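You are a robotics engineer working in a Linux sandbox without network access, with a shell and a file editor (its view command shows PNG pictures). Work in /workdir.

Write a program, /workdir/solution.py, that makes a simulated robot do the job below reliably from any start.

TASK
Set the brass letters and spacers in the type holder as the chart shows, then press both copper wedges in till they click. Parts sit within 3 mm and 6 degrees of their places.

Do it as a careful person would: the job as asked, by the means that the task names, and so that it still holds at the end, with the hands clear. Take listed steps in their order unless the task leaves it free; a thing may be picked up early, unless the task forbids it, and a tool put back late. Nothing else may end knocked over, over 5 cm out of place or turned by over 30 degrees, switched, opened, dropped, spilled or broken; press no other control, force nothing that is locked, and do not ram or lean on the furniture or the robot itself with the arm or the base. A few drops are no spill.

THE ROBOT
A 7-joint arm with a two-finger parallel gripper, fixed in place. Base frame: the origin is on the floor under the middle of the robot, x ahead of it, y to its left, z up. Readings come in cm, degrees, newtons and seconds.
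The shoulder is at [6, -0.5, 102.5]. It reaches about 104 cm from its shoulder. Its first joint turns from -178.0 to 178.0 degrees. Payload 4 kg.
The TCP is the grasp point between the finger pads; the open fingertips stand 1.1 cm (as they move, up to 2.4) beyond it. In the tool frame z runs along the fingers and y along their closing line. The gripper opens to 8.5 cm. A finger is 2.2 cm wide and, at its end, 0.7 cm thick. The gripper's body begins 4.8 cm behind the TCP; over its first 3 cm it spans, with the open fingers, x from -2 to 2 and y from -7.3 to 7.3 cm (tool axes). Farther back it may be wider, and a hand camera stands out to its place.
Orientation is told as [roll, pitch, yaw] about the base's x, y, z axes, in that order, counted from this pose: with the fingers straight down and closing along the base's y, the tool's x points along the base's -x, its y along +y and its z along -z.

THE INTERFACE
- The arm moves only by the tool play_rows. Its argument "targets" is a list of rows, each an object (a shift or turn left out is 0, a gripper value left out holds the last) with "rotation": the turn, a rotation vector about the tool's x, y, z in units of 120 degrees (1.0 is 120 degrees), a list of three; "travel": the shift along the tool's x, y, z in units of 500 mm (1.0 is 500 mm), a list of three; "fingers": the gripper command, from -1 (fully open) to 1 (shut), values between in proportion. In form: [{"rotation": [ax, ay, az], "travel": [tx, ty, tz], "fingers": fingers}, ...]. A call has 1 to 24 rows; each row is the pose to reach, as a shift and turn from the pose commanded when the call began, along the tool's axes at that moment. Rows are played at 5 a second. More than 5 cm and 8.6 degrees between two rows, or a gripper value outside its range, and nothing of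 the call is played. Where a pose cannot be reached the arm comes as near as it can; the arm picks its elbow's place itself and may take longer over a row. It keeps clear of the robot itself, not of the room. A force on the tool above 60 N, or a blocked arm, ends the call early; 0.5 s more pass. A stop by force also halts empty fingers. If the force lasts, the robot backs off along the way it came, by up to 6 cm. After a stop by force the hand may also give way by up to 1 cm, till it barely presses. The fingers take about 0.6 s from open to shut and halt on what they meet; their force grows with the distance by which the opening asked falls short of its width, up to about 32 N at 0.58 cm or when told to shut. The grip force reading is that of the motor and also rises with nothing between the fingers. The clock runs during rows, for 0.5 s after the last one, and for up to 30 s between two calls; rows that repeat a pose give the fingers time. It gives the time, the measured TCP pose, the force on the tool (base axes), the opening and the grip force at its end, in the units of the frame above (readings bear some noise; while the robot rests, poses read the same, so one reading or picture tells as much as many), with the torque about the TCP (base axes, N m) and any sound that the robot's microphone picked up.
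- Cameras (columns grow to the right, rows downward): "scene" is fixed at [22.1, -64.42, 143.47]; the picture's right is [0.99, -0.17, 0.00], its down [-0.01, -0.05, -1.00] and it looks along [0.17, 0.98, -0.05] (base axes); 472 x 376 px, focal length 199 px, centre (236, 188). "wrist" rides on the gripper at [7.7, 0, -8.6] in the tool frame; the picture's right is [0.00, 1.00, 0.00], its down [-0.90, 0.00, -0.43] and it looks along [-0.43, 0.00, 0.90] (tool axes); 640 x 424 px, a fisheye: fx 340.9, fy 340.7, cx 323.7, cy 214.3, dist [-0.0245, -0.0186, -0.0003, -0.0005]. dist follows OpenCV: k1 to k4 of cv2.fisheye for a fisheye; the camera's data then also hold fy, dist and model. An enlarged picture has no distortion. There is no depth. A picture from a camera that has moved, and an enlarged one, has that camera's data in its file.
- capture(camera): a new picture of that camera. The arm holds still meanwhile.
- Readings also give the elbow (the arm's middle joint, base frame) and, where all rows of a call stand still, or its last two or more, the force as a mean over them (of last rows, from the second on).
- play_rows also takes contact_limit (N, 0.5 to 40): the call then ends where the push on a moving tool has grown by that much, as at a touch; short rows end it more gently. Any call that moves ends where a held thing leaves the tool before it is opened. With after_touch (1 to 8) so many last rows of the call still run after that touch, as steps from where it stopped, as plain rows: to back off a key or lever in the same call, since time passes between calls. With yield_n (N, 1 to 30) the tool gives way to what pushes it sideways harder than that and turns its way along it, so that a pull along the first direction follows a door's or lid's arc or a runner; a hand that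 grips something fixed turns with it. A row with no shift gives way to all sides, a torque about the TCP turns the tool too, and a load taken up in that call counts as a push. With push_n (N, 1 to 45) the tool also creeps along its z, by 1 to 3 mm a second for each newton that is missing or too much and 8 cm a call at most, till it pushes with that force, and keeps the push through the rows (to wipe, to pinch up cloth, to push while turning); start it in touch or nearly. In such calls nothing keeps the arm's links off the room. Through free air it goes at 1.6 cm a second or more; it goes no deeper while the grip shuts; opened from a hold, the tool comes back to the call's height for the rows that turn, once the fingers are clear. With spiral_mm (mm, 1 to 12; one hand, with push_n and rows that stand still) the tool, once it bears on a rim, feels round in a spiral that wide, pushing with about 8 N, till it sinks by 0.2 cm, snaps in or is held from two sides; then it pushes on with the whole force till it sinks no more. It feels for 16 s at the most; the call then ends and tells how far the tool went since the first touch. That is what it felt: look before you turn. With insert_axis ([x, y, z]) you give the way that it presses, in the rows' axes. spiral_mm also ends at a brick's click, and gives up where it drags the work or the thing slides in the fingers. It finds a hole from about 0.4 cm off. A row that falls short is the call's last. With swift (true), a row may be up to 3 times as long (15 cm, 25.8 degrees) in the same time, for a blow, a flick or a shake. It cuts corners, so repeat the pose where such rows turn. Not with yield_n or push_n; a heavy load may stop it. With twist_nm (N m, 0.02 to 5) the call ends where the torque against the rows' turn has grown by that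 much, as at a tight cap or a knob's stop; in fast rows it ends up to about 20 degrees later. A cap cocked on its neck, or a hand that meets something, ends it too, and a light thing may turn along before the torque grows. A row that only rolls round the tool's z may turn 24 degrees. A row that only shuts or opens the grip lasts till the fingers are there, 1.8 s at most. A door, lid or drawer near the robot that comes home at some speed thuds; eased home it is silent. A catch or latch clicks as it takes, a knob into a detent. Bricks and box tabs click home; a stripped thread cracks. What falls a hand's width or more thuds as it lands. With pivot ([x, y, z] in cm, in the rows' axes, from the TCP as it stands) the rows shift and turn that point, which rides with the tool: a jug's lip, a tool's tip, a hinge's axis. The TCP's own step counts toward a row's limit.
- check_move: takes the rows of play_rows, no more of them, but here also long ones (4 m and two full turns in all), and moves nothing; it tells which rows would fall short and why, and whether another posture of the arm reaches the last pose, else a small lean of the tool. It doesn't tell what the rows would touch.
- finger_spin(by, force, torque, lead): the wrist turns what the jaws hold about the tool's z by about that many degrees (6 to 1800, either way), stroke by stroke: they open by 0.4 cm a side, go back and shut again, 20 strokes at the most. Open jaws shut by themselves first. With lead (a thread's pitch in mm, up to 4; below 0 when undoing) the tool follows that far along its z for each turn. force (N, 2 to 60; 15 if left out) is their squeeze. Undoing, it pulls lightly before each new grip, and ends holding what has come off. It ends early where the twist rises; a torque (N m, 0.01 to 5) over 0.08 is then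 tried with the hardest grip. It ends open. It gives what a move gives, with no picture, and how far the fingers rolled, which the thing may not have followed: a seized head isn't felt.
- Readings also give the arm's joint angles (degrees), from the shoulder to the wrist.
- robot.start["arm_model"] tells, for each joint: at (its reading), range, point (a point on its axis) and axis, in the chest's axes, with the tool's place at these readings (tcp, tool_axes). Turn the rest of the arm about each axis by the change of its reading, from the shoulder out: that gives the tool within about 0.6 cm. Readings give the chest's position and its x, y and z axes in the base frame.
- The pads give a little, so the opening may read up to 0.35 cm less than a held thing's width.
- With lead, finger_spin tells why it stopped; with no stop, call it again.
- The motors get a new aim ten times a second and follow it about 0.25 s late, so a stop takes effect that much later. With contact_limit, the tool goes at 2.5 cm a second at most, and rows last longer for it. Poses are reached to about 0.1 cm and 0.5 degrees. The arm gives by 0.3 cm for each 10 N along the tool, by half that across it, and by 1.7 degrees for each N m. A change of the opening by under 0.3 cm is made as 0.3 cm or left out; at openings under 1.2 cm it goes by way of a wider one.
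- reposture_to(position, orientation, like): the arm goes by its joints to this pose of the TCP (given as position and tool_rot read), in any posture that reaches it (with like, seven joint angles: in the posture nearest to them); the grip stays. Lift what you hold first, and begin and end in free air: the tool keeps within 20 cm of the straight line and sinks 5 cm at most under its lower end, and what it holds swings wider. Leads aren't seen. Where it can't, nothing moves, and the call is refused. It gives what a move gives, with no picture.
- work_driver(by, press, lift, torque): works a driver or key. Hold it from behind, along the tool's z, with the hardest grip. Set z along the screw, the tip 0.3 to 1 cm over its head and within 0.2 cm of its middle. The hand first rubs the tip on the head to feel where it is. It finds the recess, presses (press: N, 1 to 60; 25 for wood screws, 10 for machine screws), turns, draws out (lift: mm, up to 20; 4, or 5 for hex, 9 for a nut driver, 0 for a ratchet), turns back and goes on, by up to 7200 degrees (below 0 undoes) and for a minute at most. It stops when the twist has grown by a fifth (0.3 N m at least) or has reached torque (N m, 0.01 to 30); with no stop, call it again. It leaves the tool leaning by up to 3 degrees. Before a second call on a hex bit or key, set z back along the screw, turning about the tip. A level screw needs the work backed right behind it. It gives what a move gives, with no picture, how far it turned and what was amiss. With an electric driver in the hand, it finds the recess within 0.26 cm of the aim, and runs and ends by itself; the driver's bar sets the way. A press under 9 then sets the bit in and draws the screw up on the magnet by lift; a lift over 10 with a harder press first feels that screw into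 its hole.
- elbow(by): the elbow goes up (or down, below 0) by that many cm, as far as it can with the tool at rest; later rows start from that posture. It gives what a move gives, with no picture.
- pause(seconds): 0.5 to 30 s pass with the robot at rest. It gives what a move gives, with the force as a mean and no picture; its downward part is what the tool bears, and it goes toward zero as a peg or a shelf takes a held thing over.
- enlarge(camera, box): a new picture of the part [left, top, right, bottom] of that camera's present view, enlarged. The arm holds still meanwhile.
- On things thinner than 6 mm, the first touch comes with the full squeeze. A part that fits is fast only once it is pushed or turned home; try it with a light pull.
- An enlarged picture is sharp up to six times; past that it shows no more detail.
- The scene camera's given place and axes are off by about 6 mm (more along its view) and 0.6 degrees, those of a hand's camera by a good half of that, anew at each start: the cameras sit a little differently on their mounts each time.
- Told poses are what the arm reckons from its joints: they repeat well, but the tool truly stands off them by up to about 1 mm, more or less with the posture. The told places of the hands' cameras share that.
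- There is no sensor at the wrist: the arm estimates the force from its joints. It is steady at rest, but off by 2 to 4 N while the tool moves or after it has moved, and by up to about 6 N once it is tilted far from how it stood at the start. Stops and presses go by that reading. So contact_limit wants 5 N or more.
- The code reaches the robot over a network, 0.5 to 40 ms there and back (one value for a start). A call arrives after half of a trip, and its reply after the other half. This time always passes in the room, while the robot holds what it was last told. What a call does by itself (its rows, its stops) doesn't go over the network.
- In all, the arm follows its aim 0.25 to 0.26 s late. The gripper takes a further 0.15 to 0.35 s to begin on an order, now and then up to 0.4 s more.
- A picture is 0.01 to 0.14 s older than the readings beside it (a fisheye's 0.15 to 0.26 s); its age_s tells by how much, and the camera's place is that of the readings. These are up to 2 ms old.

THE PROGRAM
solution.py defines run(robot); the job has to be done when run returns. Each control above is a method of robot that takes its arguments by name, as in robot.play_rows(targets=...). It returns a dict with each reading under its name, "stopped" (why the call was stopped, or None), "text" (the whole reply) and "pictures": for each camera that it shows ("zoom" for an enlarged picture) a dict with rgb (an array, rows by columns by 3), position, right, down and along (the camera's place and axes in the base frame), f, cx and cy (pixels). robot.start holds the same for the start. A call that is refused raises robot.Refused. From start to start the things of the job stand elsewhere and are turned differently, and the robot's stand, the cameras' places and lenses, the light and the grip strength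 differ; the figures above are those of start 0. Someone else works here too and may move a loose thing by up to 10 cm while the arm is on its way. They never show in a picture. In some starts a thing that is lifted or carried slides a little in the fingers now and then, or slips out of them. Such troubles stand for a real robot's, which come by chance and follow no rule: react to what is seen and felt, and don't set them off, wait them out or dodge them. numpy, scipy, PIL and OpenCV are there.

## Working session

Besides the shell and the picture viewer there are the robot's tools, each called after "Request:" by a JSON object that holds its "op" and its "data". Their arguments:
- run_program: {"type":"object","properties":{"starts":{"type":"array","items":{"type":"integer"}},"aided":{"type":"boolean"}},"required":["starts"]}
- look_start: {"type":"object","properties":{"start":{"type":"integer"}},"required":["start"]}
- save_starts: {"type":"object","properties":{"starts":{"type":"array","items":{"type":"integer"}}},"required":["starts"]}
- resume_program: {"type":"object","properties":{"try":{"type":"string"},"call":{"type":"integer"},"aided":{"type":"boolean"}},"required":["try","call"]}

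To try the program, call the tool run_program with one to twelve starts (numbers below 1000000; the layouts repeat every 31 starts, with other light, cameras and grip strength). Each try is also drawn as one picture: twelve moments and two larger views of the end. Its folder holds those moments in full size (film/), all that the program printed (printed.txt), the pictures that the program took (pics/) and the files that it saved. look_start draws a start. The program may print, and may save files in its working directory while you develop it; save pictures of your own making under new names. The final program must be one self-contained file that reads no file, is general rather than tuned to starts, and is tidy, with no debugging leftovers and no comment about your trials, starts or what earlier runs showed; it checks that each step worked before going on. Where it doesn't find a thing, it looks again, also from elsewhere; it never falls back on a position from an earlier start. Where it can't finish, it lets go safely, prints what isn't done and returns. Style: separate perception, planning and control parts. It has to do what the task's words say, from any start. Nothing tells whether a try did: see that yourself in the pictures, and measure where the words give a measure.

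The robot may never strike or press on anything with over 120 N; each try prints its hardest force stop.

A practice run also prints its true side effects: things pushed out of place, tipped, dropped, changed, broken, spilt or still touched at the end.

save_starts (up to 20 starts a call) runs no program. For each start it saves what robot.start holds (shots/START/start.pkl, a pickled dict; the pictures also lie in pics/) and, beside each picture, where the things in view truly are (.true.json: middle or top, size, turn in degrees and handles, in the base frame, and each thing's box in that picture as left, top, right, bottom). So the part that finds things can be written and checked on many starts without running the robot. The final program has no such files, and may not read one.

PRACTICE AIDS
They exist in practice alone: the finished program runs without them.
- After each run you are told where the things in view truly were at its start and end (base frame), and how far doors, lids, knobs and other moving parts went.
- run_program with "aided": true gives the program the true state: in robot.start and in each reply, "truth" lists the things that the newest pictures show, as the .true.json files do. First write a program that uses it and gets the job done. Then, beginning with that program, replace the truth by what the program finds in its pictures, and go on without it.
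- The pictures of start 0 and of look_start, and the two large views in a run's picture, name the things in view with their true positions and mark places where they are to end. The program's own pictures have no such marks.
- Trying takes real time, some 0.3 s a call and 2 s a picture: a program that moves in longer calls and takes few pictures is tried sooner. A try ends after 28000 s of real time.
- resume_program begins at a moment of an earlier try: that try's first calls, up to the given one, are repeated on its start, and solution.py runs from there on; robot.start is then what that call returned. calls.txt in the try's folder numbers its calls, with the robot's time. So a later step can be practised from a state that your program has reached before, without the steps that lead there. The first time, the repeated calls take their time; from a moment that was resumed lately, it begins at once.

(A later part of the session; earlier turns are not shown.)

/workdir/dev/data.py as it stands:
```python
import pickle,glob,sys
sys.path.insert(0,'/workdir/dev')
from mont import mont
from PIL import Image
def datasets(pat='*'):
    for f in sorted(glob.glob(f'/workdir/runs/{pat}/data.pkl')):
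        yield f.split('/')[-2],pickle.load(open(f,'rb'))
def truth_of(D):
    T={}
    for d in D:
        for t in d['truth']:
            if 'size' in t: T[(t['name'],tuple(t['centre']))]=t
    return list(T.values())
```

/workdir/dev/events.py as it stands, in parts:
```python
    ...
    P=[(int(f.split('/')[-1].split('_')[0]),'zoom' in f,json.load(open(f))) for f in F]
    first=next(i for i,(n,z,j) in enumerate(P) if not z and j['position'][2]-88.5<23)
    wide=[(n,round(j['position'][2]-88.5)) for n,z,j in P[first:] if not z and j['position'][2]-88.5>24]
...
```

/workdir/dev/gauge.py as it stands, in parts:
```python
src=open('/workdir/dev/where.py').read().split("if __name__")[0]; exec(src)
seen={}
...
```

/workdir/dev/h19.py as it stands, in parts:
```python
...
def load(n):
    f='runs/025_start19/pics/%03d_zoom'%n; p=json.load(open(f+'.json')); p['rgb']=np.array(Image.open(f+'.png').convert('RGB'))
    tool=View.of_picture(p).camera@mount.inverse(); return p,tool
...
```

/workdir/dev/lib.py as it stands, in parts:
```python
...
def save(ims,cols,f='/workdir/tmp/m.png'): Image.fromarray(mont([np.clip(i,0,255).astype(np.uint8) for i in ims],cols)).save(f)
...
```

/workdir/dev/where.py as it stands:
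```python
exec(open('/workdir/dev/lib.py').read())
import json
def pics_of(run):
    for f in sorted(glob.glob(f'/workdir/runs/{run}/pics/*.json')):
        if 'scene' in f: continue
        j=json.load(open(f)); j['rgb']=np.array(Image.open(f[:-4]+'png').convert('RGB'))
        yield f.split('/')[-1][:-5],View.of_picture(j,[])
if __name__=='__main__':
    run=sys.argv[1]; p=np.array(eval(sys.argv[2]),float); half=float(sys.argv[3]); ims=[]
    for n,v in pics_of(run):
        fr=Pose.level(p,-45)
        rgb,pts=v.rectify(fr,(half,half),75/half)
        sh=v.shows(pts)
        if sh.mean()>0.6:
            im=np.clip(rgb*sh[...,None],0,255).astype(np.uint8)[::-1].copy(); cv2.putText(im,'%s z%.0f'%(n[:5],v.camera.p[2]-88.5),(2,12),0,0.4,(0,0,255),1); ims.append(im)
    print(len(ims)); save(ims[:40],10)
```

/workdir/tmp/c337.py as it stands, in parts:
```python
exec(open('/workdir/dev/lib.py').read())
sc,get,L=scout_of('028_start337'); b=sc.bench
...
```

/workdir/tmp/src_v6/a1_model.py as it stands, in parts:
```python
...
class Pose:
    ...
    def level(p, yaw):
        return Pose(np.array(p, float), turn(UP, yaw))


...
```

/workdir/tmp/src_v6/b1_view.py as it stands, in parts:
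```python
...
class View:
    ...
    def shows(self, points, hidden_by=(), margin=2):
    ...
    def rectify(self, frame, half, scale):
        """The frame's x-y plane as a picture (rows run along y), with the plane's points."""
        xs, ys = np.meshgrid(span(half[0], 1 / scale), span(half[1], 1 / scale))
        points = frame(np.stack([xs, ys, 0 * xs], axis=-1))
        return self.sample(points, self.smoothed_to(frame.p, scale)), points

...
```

View /workdir/tmp/m407.png

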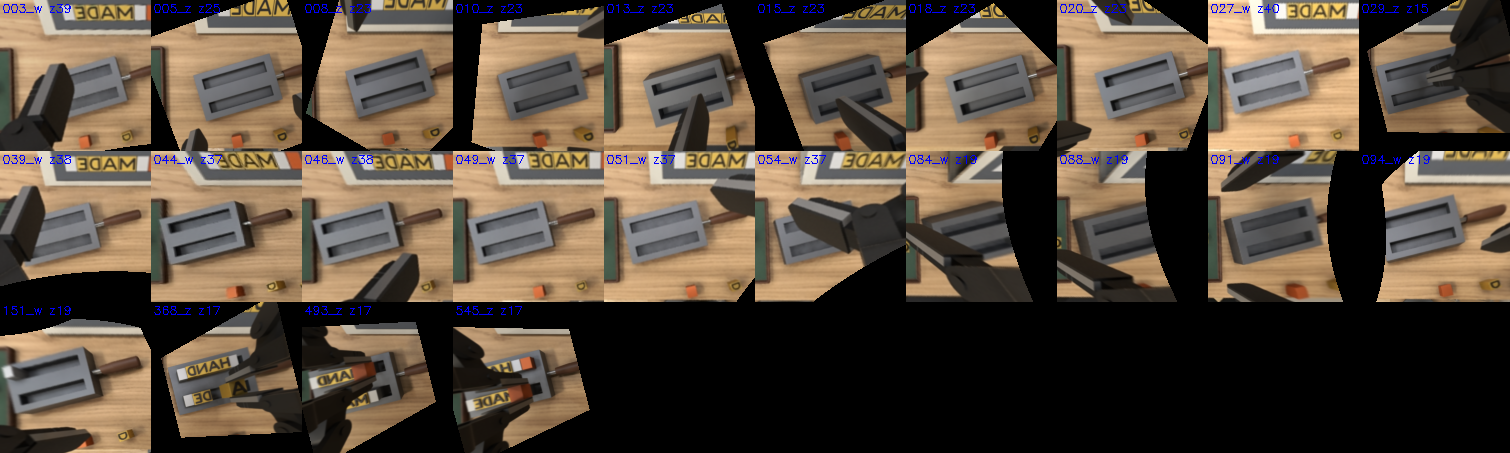

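```bash
cd /workdir && cat > tmp/chk.py <<'EOF'
exec(open('/workdir/dev/where.py').read().split("if __name__")[0])
ims=[]
for run in ('031_start404','031_start407','031_start411'):
    print(run)
    print(''.join(open(f'/workdir/runs/{run}/calls.txt').readlines()[14:34]).replace('\n',' | '))
    L=list(pics_of(run))[:16]
    # aim point from the first zoom
    v=[v for n,v in L if 'zoom' in n][0]
    j=json.load(open(sorted(glob.glob(f'/workdir/runs/{run}/pics/*zoom.json'))[0]))
    p=np.array(j['position']); a=np.array(j['along']); c=p+a*(90.5-p[2])/a[2]
    row=[]
    for n,v in L[6:14]:
        rgb,pts=v.rectify(Pose.level(c,-45),(14,14),7)
        sh=v.shows(pts)
        im=np.clip(rgb*sh[...,None],0,255).astype(np.uint8)[::-1].copy(); cv2.putText(im,'%s %s z%.0f'%(run[-3:],n[:5],v.camera.p[2]-88.5),(2,12),0,0.45,(0,255,255),1); row.append(im)
    ims+=row
save(ims,8,'/workdir/tmp/mh.png')
EOF
python3 tmp/chk.py
```

```text
031_start404
15 31.8 s play_rows | 16 31.8 s enlarge | 17 45.8 s play_rows | 18 48.1 s play_rows | 19 48.1 s enlarge | 20 51.8 s play_rows | 21 51.8 s capture | 22 55.7 s play_rows | 23 55.7 s enlarge | 24 56.8 s play_rows | 25 58.3 s play_rows | 26 60.9 s play_rows | 27 62.6 s play_rows | 28 63.7 s play_rows | 29 72.8 s play_rows | 30 77.6 s play_rows | 31 77.6 s capture | 32 77.8 s enlarge | 33 80.7 s play_rows | 34 80.7 s capture | 
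031_start407
15 32.4 s play_rows | 16 32.4 s enlarge | 17 46.5 s play_rows | 18 49.2 s play_rows | 19 49.3 s enlarge | 20 53.3 s play_rows | 21 53.4 s capture | 22 57.7 s play_rows | 23 57.7 s enlarge | 24 58.8 s play_rows | 25 60.3 s play_rows | 26 63.0 s play_rows | 27 64.7 s play_rows | 28 65.8 s play_rows | 29 79.1 s play_rows | 30 79.1 s capture | 31 79.3 s enlarge | 32 84.9 s play_rows | 33 85.6 s play_rows | 34 85.6 s capture | 
031_start411
15 31.8 s play_rows | 16 31.8 s enlarge | 17 45.9 s play_rows | 18 48.6 s play_rows | 19 48.6 s enlarge | 20 52.7 s play_rows | 21 52.7 s capture | 22 57.0 s play_rows | 23 57.1 s enlarge | 24 58.1 s play_rows | 25 59.0 s play_rows | 26 60.6 s play_rows | 27 63.2 s play_rows | 28 65.0 s play_rows | 29 66.1 s play_rows | 30 78.1 s play_rows | 31 78.1 s capture | 32 78.2 s enlarge | 33 81.2 s play_rows | 34 81.2 s capture | 
```

View /workdir/tmp/mh.png

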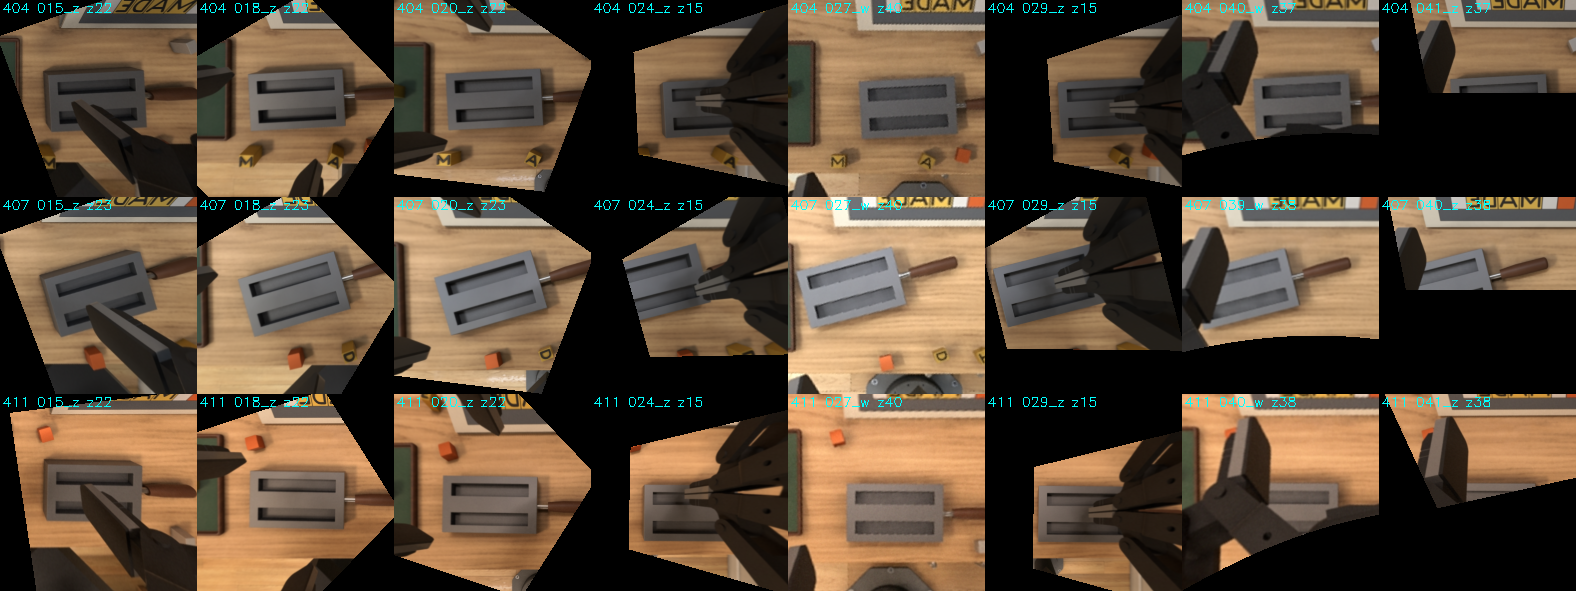

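```bash
cd /workdir && cat > tmp/chk2.py <<'EOF'
exec(open('/workdir/dev/lib.py').read())
import json
EV=[('413',527),('414',295),('415',589),('415',598),('415',616),('415',654),('431',197),('431',357)]
for part,evs in enumerate((EV[:4],EV[4:])):
    ims=[]
    for s,n in evs:
        F=sorted([f for f in glob.glob(f'/workdir/runs/031_start{s}/pics/*.png') if 'scene' not in f],key=lambda f:int(f.split('/')[-1].split('_')[0]))
        i=[k for k,f in enumerate(F) if int(f.split('/')[-1].split('_')[0])==n][0]
        for f in F[i-3:i+3]:
            im=cv2.resize(np.array(Image.open(f).convert('RGB')),(320,230),interpolation=cv2.INTER_AREA)
            cv2.putText(im,s+' '+f.split('/')[-1][:5],(2,14),0,0.5,(0,255,255),1); ims.append(im)
    save(ims,6,f'/workdir/tmp/me{part}.png')
EOF
python3 tmp/chk2.py
```

```text
(no output)
```

View /workdir/tmp/me0.png

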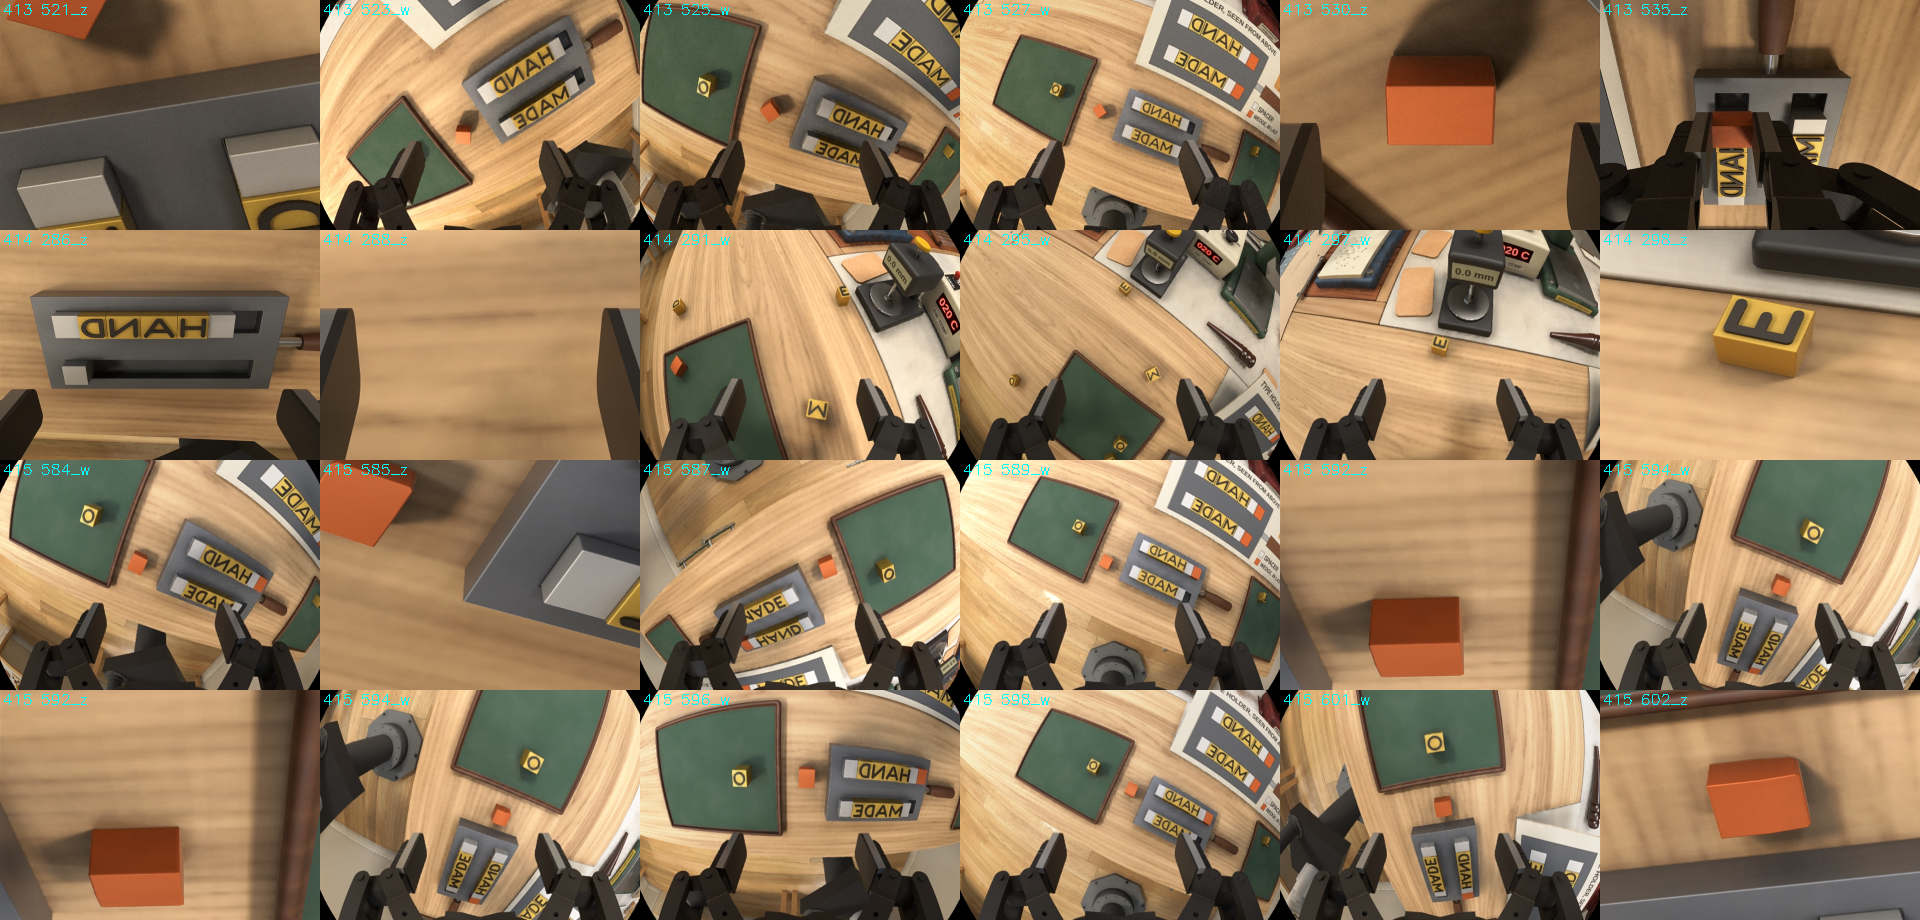

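View /workdir/tmp/me1.png

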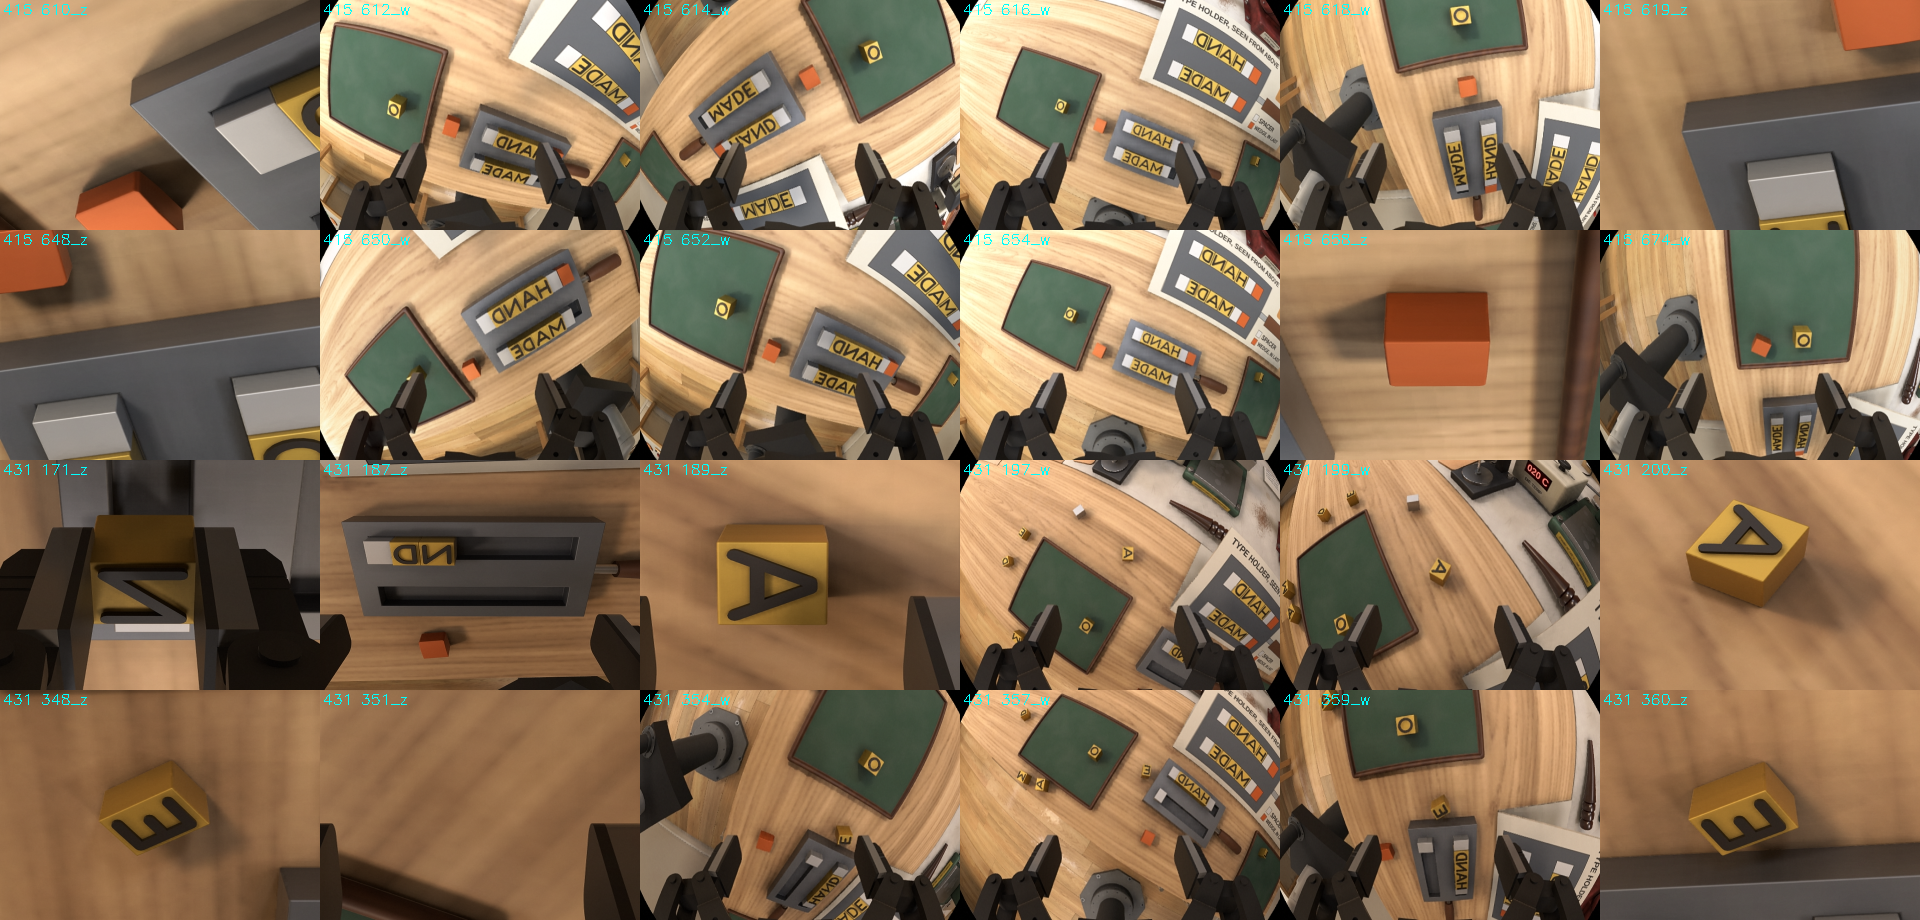

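```bash
cd /workdir && cat > tmp/seq.py <<'EOF'
exec(open('/workdir/dev/lib.py').read())
run,a,b,out=sys.argv[1],int(sys.argv[2]),int(sys.argv[3]),sys.argv[4]
F=sorted([f for f in glob.glob(f'/workdir/runs/{run}/pics/*.png') if 'scene' not in f],key=lambda f:int(f.split('/')[-1].split('_')[0]))
ims=[]
for f in F:
    n=int(f.split('/')[-1].split('_')[0])
    if a<=n<=b:
        im=cv2.resize(np.array(Image.open(f).convert('RGB')),(240,170),interpolation=cv2.INTER_AREA)
        cv2.putText(im,f.split('/')[-1][:5],(2,14),0,0.5,(0,255,255),1); ims.append(im)
print(len(ims)); save(ims,8,out)
EOF
python3 tmp/seq.py 031_start415 560 700 tmp/s415.png; python3 tmp/seq.py 031_start413 490 540 tmp/s413.png; ls src; wc -l src/*
```

```text
46
12
a1_model.py
a2_things.py
b1_view.py
b2_find.py
b3_parts.py
b4_check.py
c_plan.py
d_control.py
e_job.py
   159 src/a1_model.py
   223 src/a2_things.py
   216 src/b1_view.py
   231 src/b2_find.py
   162 src/b3_parts.py
   131 src/b4_check.py
   540 src/c_plan.py
   174 src/d_control.py
   714 src/e_job.py
  2550 total
```

View /workdir/tmp/s415.png

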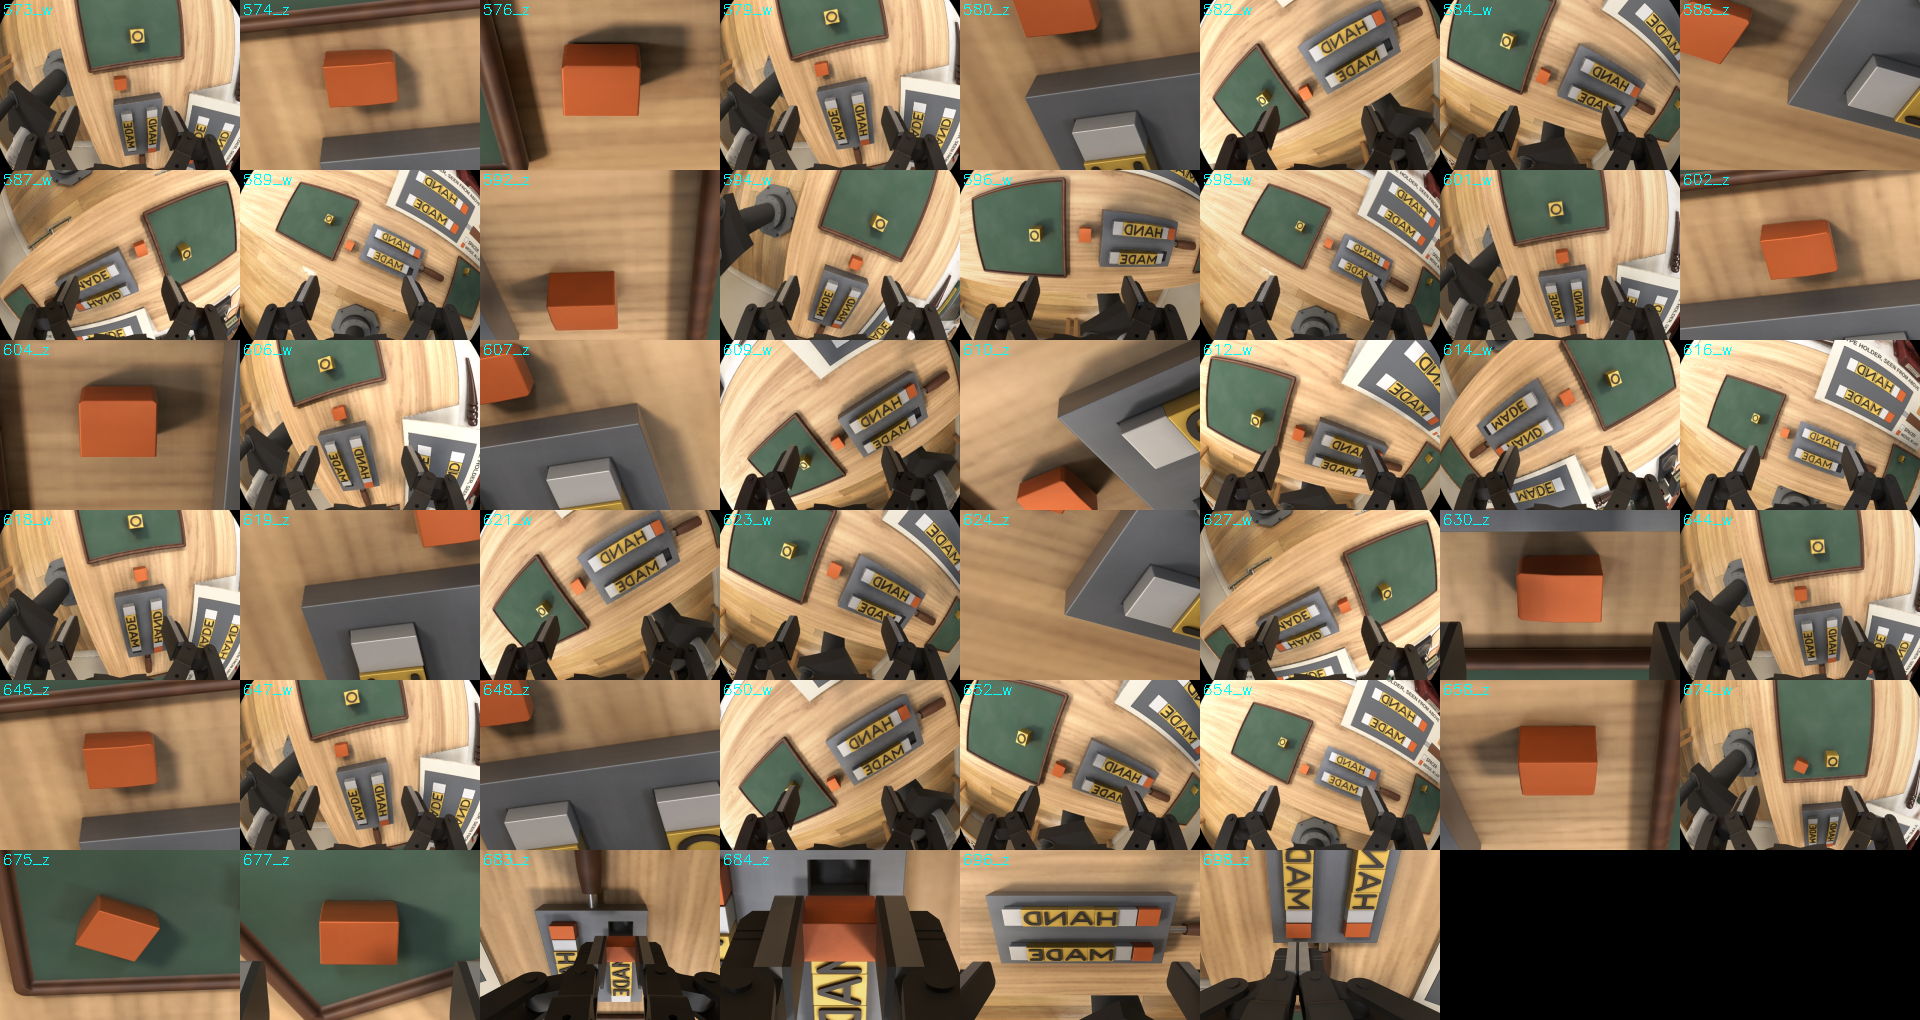

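View /workdir/tmp/s413.png

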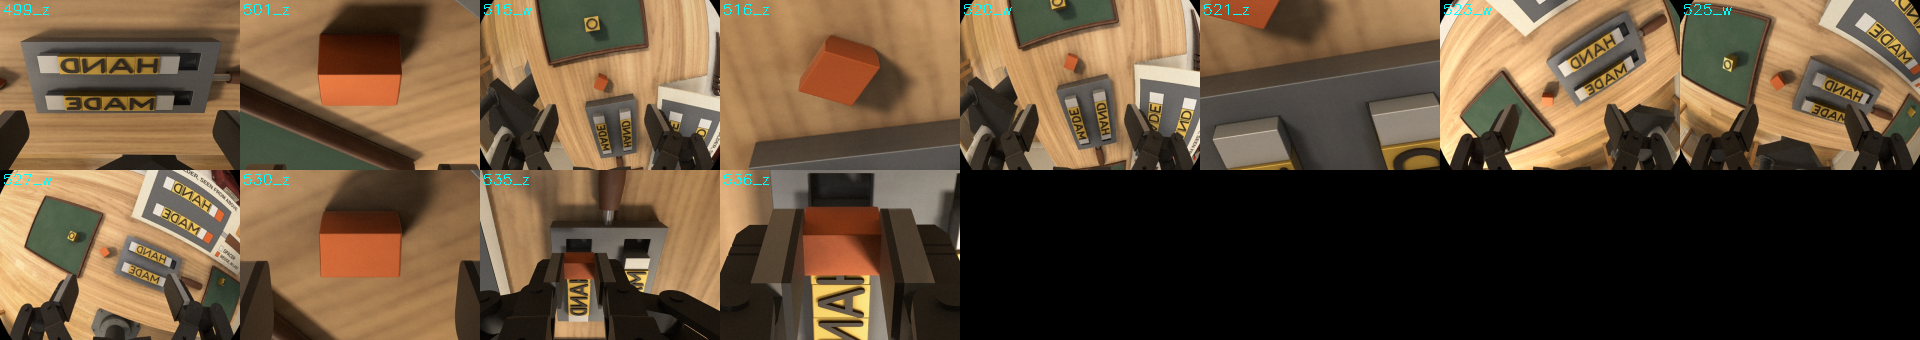

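```bash
cd /workdir && sed -n 1,380p src/e_job.py
```

```text
# ======================================================================================
# The job
# ======================================================================================


def lookout(reach, azimuth, tilt=45):
    """A high pose near the robot from which the wrist camera looks out in one direction."""
    return tool_pose(reach.shoulder + turn(UP, azimuth) @ (42, 0, 13.5), azimuth - 180, tilt)


def find_workplace(robot, arm, camera, reach):
    """Looks round for the chart and the holder. Gives the bench as known so far and its colours."""
    for azimuth in (50, 35, 65, 10, 90, -20, 120, -50, -80):
        tool = lookout(reach, azimuth)
        try:
            arm.reposture(tool, reach.joints(tool)[0])
        except robot.Refused:
            continue
        view = camera.wide()
        palette = Palette(view)
        chart = find_chart(view, palette)
        holder = chart and find_holder(view, palette, chart(EY * CHART_SHEET[1])[2] + HOLDER_HEIGHT, 2.0)
        if holder:
            return Bench(holder, chart), palette
    raise Setback("the holder and its chart were not found")


class Scout:
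    """Moves the camera about and keeps the knowledge of the bench up to date."""
    NEAR, FAR = 20.0, 38.0
    CALIBRATION_VIEWS = ((0, 0, (40, 28)), (130, 0, (0,)), (65, 0, (0,)), (0, 12, (0, 14, 28)), (0, -12, (0, 14, 28)),
                         (-65, 0, (0,)), (-130, 0, (0,)))

    def __init__(self, pilot, camera, palette):
        self.pilot, self.camera, self.palette = pilot, camera, palette
        self.arm, self.bench, self.reach = pilot.arm, pilot.planner.bench, pilot.planner.reach

    def yaws(self, place, first=0):
        """Yaws for looking at a place, beginning so far from the arm's easiest one."""
        return [self.reach.facing(place) + first + offset for offset in (0, 25, -25, 50, -50, 80, -80)]

    def free_view(self):
        if not self.arm.load:
            self.pilot.clear()
            self.arm.opening = FULL_OPENING

    def calibrate(self):
        """Finds the camera's mount error from views all round the holder. Gives them and the holder's pose in them."""
        bench, shots = self.bench, []
        self.free_view()
        self.camera.error = np.zeros(6)
        facing = self.reach.facing(bench.holder.p)
        for offset, aside, tilts in self.CALIBRATION_VIEWS:
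            target = bench.holder.p + turn(UP, facing) @ (-0.4 * abs(aside), aside, 0)
            yaws = [facing + offset + extra for extra in (0, 15, -15)]
            if any(self.pilot.look_at(target, distance, yaws, tilts) for distance in (23, 27, 32)):
                shots.append((self.camera.close_up(bench.holder.p, 11), self.arm.tool))
        result = calibrate_mount(shots, self.camera.error, bench.holder, False)
        if result is None:
            raise Setback("the camera could not be calibrated on the holder")
        self.camera.error, bench.holder = result
        TRACE("cal", self.camera.error[:3], np.degrees(self.camera.error[3:]), self.bench.holder.p, round(self.bench.holder.yaw, 1))
        return shots, bench.holder

    def refine_calibration(self, shots, holder):
        """Fits the mount error again, now that the holder's height is known. holder is its pose in the shots."""
        holder = holder.shifted(UP * (self.bench.holder.p[2] - holder.p[2]))
        if result := calibrate_mount(shots, self.camera.error, holder, True):
            self.camera.error = result[0]
        TRACE("cal", self.camera.error[:3], np.degrees(self.camera.error[3:]), self.bench.holder.p, round(self.bench.holder.yaw, 1))

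    def locate_holder(self):
        """Looks for the holder afresh."""
        self.free_view()
        for first in (0, 40, -40):
            last = self.bench.holder.p
            if self.pilot.look_at(last, self.FAR, self.yaws(last, first), (30, 38, 20)):
                if holder := find_holder(self.camera.wide(), self.palette, last[2], 0.01):
                    self.bench.holder = Pose.level((*holder.p[:2], last[2]), holder.yaw)
                    return
        raise Setback("the holder was not found")

    def refit_holder(self, view, hidden_by):
        """Corrects the holder's pose from a close view. Tells whether it is still about where it was."""
        holder, quality = track_holder(view, self.bench.holder, hidden_by)
        TRACE("holder", round(quality, 2), self.bench.holder.local(holder.p), round(holder.yaw - self.bench.holder.yaw, 1))
        if quality > 0.6:
            self.bench.holder = holder
        return quality > 0.6

    def read_chart(self):
        """The rows that the chart asks for."""
        bench = self.bench
        self.free_view()
        for distance, first in ((36, 0), (31, 20), (31, -20), (42, 0), (27, 0)):
            yaws = [bench.chart.yaw - 90 + first + offset for offset in (0, 12, -12)]
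            if not self.pilot.look_at(bench.chart.p, distance, yaws, (50, 44, 38, 30)):
                continue
            chart = find_chart(self.camera.wide(), self.palette) or bench.chart
            view = self.camera.close_up(chart.p, 15)
            chart, quality = fit_chart(view, fit_chart(view, chart)[0])
            if quality > 0.5 and (rows := read_chart(view, chart, self.palette)):
                bench.chart = chart
                return rows
        raise Setback("the chart could not be read")

    def spots_in(self, view, place, half):
        bench = self.bench
        hidden_by = [bench.chart_box(), holder_boxes(bench.holder)[1].grown(0.4),
                     *(box.grown(0.5) for box in bench.known_boxes())]
        frame = Pose.level((*place[:2], bench.floor), bench.chart.yaw)
        return find_spots(view, self.palette, frame, half, hidden_by, bench.holder, bench.mat_box())

    def survey(self, shift=(0, 0)):
        """Looks over the whole work area for trays and parts."""
        bench, views = self.bench, []
        self.free_view()
        for across in (30, 15, 0, -15, -30, -45):
            target = bench.frame((across + shift[0], shift[1] - 14, 0))
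            if self.pilot.look_at(target, self.FAR, self.yaws(target)[:3], (38, 30, 45, 22)):
                views.append(self.camera.wide())
                bench.add_spots(self.spots_in(views[-1], target, (24, 22)))
        if views:
            middle = Pose.level(bench.frame((*WORK_AREA.mean(axis=0), 0)), bench.chart.yaw)
            half = np.ptp(WORK_AREA, axis=0) / 2
            bench.trays = find_trays(views, self.palette, middle, half, bench.floor) or bench.trays

    def look_around(self, place, first=0):
        """Looks for parts that have come to lie near a place."""
        self.free_view()
        target = np.array([*place[:2], self.bench.floor])
        if self.pilot.look_at(target, 30, self.yaws(target, first), (30, 38, 15, 45)):
            self.bench.add_spots(self.spots_in(self.camera.wide(), target, (17, 17)))

    def sight(self, view, spot):
        """Tells whether a spot shows in a view, and notes its place and the coloured spots near it."""
        seen = self.spots_in(view, spot.place, (10, 10))
        same = min(seen, key=lambda other: level_distance(other.place, spot.place), default=None)
        there = same is not None and level_distance(same.place, spot.place) < 2.4
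        if there:
            spot.place, spot.metal = same.place, same.metal
        self.bench.add_spots([other for other in seen if other.strength > 0.35 and other.metal != "steel"])
        return there

    def examine(self, spot):
        """Finds out from near by what a spot is and how it rests, or that it is gone. Tells whether it is a part."""
        bench, aside = self.bench, (0, 30, -30)[spot.looks % 3]
        self.free_view()
        spot.part, spot.pending, spot.looks = None, False, spot.looks + 1
        crowded = any(box.distance(spot.place) < 2.5 for box in bench.fixtures() + bench.known_boxes(spot))
        sightings, earlier, misses = [], [], 0
        for first in (55, -55, 0, 130)[:4 if crowded else 3]:
            if not self.pilot.look_at(spot.place, self.NEAR, self.yaws(spot.place, first + aside), (0, 48, 12, 38)):
                continue
            if self.sight(wide := self.camera.wide(), spot):
                sightings.append((self.camera.close_up(spot.place, 3.3), spot.place))
                if self.identify(spot, sightings, earlier, crowded):
                    around = self.spots_in(wide, spot.place, (10, 10))
                    bench.add_spots([other for other in around if other.strength > 0.35])
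                    return True
            elif (misses := misses + 1) > (crowded or spot.metal == "steel"):
                TRACE("gone", spot.metal, bench.frame.local(spot.place), round(spot.strength, 2))
                self.strike_off(spot)
                break
        return False

    def strike_off(self, spot):
        """Drops a spot that is gone. If it looked like a part, someone may have moved it to a place near by."""
        bench = self.bench
        bench.spots.remove(spot)
        likely = spot.strength > 0.35 and (spot.metal != "steel" or bench.inside(spot.place) > -0.5)
        if likely and all(level_distance(spot.place, missed) > 3 for missed in bench.missed):
            bench.missed.append(spot.place)
            self.look_around(spot.place)

    def fit_flat(self, view, spot, places):
        """(part, quality) for a spot's part resting flat at each of some (place, floor), the best first."""
        fits = [(*identify_part(view, self.palette, place, spot.metal, floor, self.bench.screens(spot)), floor)
                for place, floor in places]
        return sorted(((part, quality) for part, quality, floor in fits
                       if part and floor in self.bench.floors(part.pose.p, 0.4)
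                       and self.bench.has_room_for(spot, part)),
                      key=lambda entry: -entry[1])

    def fit_tumbled(self, sightings, spot, guesses):
        """(part, quality, leaning) for a spot's part from several sides, however it rests."""
        views, places = zip(*sightings)
        kinds = sorted(KINDS_OF[spot.metal], key=lambda kind: kind.width)
        part, quality = find_tumbled_block(views, self.palette, meeting_point(views, places), kinds[1::3] or kinds,
                                           guesses, self.bench.screens(spot))
        if part is None or part.bottom < self.bench.floor - 0.3 or not self.bench.has_room_for(spot, part):
            return None, 0.0, False
        TRACE("  tumbled", part.kind.name, part.pose.p, part.pose.R[2], round(quality, 2))
        floors = [floor for floor in self.bench.floors(part.pose.p, 0.4) if abs(part.bottom - floor) < 0.25]
        if np.abs(part.pose.R[2]).max() > np.cos(np.radians(5)):
            for flat, _ in self.fit_flat(views[-1], spot, [(part.pose.p, floor) for floor in floors]):
                if level_distance(flat.pose.p, part.pose.p) < 0.3:
                    return flat, quality, False
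        return part, quality, True

    def identify(self, spot, sightings, earlier, crowded):
        """Fits a part to a spot. A poor fit has to agree with an earlier one; what may lean takes two sightings."""
        bench, view = self.bench, sightings[-1][0]
        sight = (view.camera.p - spot.place) / (view.camera.p[2] - spot.place[2])
        floors = bench.floors(spot.place, 1.2)
        fits = self.fit_flat(view, spot, [(spot.place + sight * (floor - bench.floor), floor) for floor in floors])
        (part, quality), leaning = fits[0] if fits else (None, 0.0), False
        least = 0.62 if part and any(level_distance(part.pose.p, place) < 0.3 for place in earlier) else 0.76
        earlier += [part.pose.p] if part else []
        if crowded and (quality < 0.76 or bench.beside_holder(spot.place) < 1.2):
            if len(sightings) < 2:
                TRACE("exam1", spot.metal, round(spot.strength, 2), bench.frame.local(spot.place), round(quality, 2))
                return False
            part, quality, leaning = self.fit_tumbled(sightings[-3:], spot, [part for part, _ in fits])
            least = 0.68 - 0.05 * (len(sightings) - 1)
        TRACE("exam", spot.metal, round(spot.strength, 2), bench.frame.local(spot.place), part and (part.kind.name, part.pose.p, round(part.pose.R[2, 2], 1), round(level_heading(part.pose))), round(quality, 2), leaning)
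        if quality < least:
            return False
        spot.part, spot.leaning, spot.doubtful = part, leaning, quality < 0.7
        spot.place = np.array([*part.pose.p[:2], spot.place[2]])
        bench.borne.append(spot.place)
        if not leaning and not (part.upright and part.kind.strokes and glyph_score(view, part) > 0.6):
            self.tell_head_from_foot(spot, view)
        return True

    def tell_head_from_foot(self, spot, view):
        part, hidden_by = spot.part, self.bench.screens(spot)
        evidence = head_evidence(view, self.palette, part, hidden_by)
        along = heading(part.pose.R[:, 2 if part.lying else 0])
        facing = self.reach.facing(part.pose.p)
        TRACE("  head", round(evidence, 2))
        yaws = sorted(along + np.array([0, 90, 180, 270]),
                      key=lambda yaw: abs(wrap(yaw - facing)) + 90 * (abs(wrap(yaw - along, 180)) > 1))
        for yaw in yaws[:3]:
            if abs(evidence) > (0.2 if part.lying else 0.1):
                break
            if self.pilot.look_at(part.pose.p, self.NEAR - 2, [yaw], (-12, 0, 60, 50)):
                evidence += head_evidence(self.camera.close_up(part.pose.p, 2.5), self.palette, part, hidden_by)
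                TRACE("  head", round(evidence, 2))
        spot.part = part if evidence > 0 else part.reversed()

    def waiting(self, near=None, within=np.inf):
        return [spot for spot in self.bench.spots
                if spot.pending and (near is None or level_distance(spot.place, near) < within)]

    def examine_new(self, least, near=None, within=np.inf):
        """Examines all spots of some promise that have not been looked at, the nearest first."""
        for _ in range(25):
            if promising := [spot for spot in self.waiting(near, within) if spot.promise > least]:
                self.examine(min(promising, key=lambda spot: level_distance(spot.place, self.arm.tool.p)))

    def find_one_more(self, metal, near=None, within=np.inf):
        """Examines spots, the likeliest to be of a metal first, till one proves to be a part. Tells whether one did."""
        spots = sorted(self.waiting(near, within), key=lambda spot: (spot.metal != metal, -spot.strength))
        return any(self.examine(spot) for spot in spots)

    def look_across_holder(self, attempt):
        """A close view across the channels, with the holder's pose corrected; None if there is none."""
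        bench = self.bench
        facing = self.reach.facing(bench.holder.p)
        across = min((bench.holder.yaw + 90, bench.holder.yaw - 90), key=lambda yaw: abs(wrap(yaw - facing)))
        lean, tilts = ((0, (0, 50)), (12, (0, 50)), (-12, (50, -8, 0)), (0, (-8, 50)))[attempt]
        if not self.pilot.look_at(bench.holder.p, self.NEAR, [across + lean], tilts):
            return None
        view = self.camera.close_up(bench.holder.p, 8.2)
        if self.refit_holder(view, bench.known_boxes()):
            return view
        self.locate_holder()
        return None

    def read_row(self, view, row, found):
        """Adds to found where the parts of a row sit: those that were set, and the next ones if they are there."""
        bench, end = self.bench, -CHANNEL_HALF[0]
        for slot in row:
            near = found.get(slot, bench.seated.get(slot, end + slot.kind.width / 2 + 0.3))
            if slot not in found:
                hidden_by = [box.grown(-0.1) for box in bench.seated_boxes(slot)]
                if (x := find_seated(view, self.palette, bench.holder, slot, near, 0.65, hidden_by)) is not None:
                    found[slot] = near = x
                elif slot not in bench.seated:
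                    return
            end = near + slot.kind.width / 2

    def check_holder(self):
        """Looks which parts sit in their channels. All else on the holder counts as loose."""
        bench, found, views = self.bench, {}, []
        self.free_view()
        for attempt in range(4):
            if view := self.look_across_holder(attempt):
                views.append(view)
                for row in bench.rows:
                    self.read_row(view, row, found)
                TRACE("seat", " | ".join(SEAT)); SEAT.clear()
                if all(slot in found for slot in bench.seated):
                    break
        if not views:
            raise Setback("the holder could not be looked at")
        lost = bench.reseat(found)
        around = self.spots_in(views[-1], bench.holder.p, (9, 7))
        bench.add_spots([spot for spot in around if bench.beside_holder(spot.place) < 1.5])
        if lost:
            raise Setback("a part doesn't sit in its channel")

    def find_dropped(self, place, metal):
        """Looks for a part that fell near a place, from more sides till one is found. It may have struck others."""
        before = len(self.bench.known_boxes())
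        for first in (0, 60, -60):
            self.look_around(place, first)
            if first == 0 and self.bench.beside_holder(place) < 8:
                self.check_holder()
            while len(self.bench.known_boxes()) <= before and self.find_one_more(metal, place, 14):
                pass
            if len(self.bench.known_boxes()) > before:
                return
            if first == 0:
                self.bench.forget_near(place, 9)


class Handler:
    """What the hand does with the parts. Each step checks its outcome and raises a Setback if that is amiss."""
    RELEASE = 3.0

    def __init__(self, scout):
        self.scout, self.pilot, self.arm, self.camera = scout, scout.pilot, scout.arm, scout.camera
        self.planner, self.bench = scout.pilot.planner, scout.bench

    def fingertips_at(self, point):
        """Brings the shut fingers over a point in the holder's frame. Gives the tool's pose with their tips there."""
        def pose(yaw):
            return tool_pose(self.bench.holder(point) + UP * tip_length(0), self.bench.holder.yaw + yaw)

        yaw = min((0, 180), key=lambda yaw: abs(self.planner.reach.joints(pose(yaw))[0][6]))
        self.pilot.clear()
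        self.arm.opening = 0.0
        self.come_over_holder(lambda: self.planner.hover(pose(yaw), 0.0), point)
        self.arm.settle(self.planner.hover(pose(yaw), 0.0), 0.08)
        return pose(yaw)

    def come_over_holder(self, goal, point):
        """Goes over the holder and measures it from there. goal gives the tool's pose for the holder as known."""
        arm, opening = self.arm, self.arm.opening
        for _ in range(3):
            arm.opening = opening
            self.pilot.go(goal())
            held = [Part(arm.load.kind, arm.tool @ arm.load.pose).box.grown(0.2)] if arm.load else []
            view = self.camera.close_up(self.bench.holder((point[0], point[1] / 2, 0)), 7.5)
            if self.scout.refit_holder(view, held + self.bench.known_boxes()):
                return
            self.scout.locate_holder()
        raise Setback("the holder was not made out from above")

    def feel_holder_height(self):
        """Corrects the holder's height by a light touch between its channels. Tells whether it was felt."""
        tool = self.fingertips_at((0, 0, 0))
        self.arm.feel(tool.shifted(UP * 0.6), 0.4)
        self.arm.feel(tool.shifted(UP * -0.6), 0.1, 6)
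        self.arm.push(8)
        offset = self.arm.tool.p[2] - tool.p[2]
        TRACE("touch", round(offset, 2))
        self.pilot.clear()
        if abs(offset) < 0.4:
            self.bench.holder = self.bench.holder.shifted(UP * offset)
        return abs(offset) < 0.4

    def pick(self, spot, move, trusting):
        """Takes a part up after a last look at it. When trusting, it doesn't matter if that look is unclear."""
        arm = self.arm
        self.pilot.clear()
        arm.opening = move.opening
        self.pilot.go(self.planner.hover(move.tool, move.opening))
        view = self.camera.close_up(spot.part.pose.p, 2.8)
        part = track_part(view, self.scout.palette, spot.part, self.bench.screens(spot))
        if part is None and trusting:
            part = spot.part
        if part is None or level_distance(part.pose.p, spot.part.pose.p) > 0.5:
            spot.forget()
            raise Setback("a part is no longer where it was")
        tool = part.pose @ spot.part.pose.inverse() @ move.tool
```

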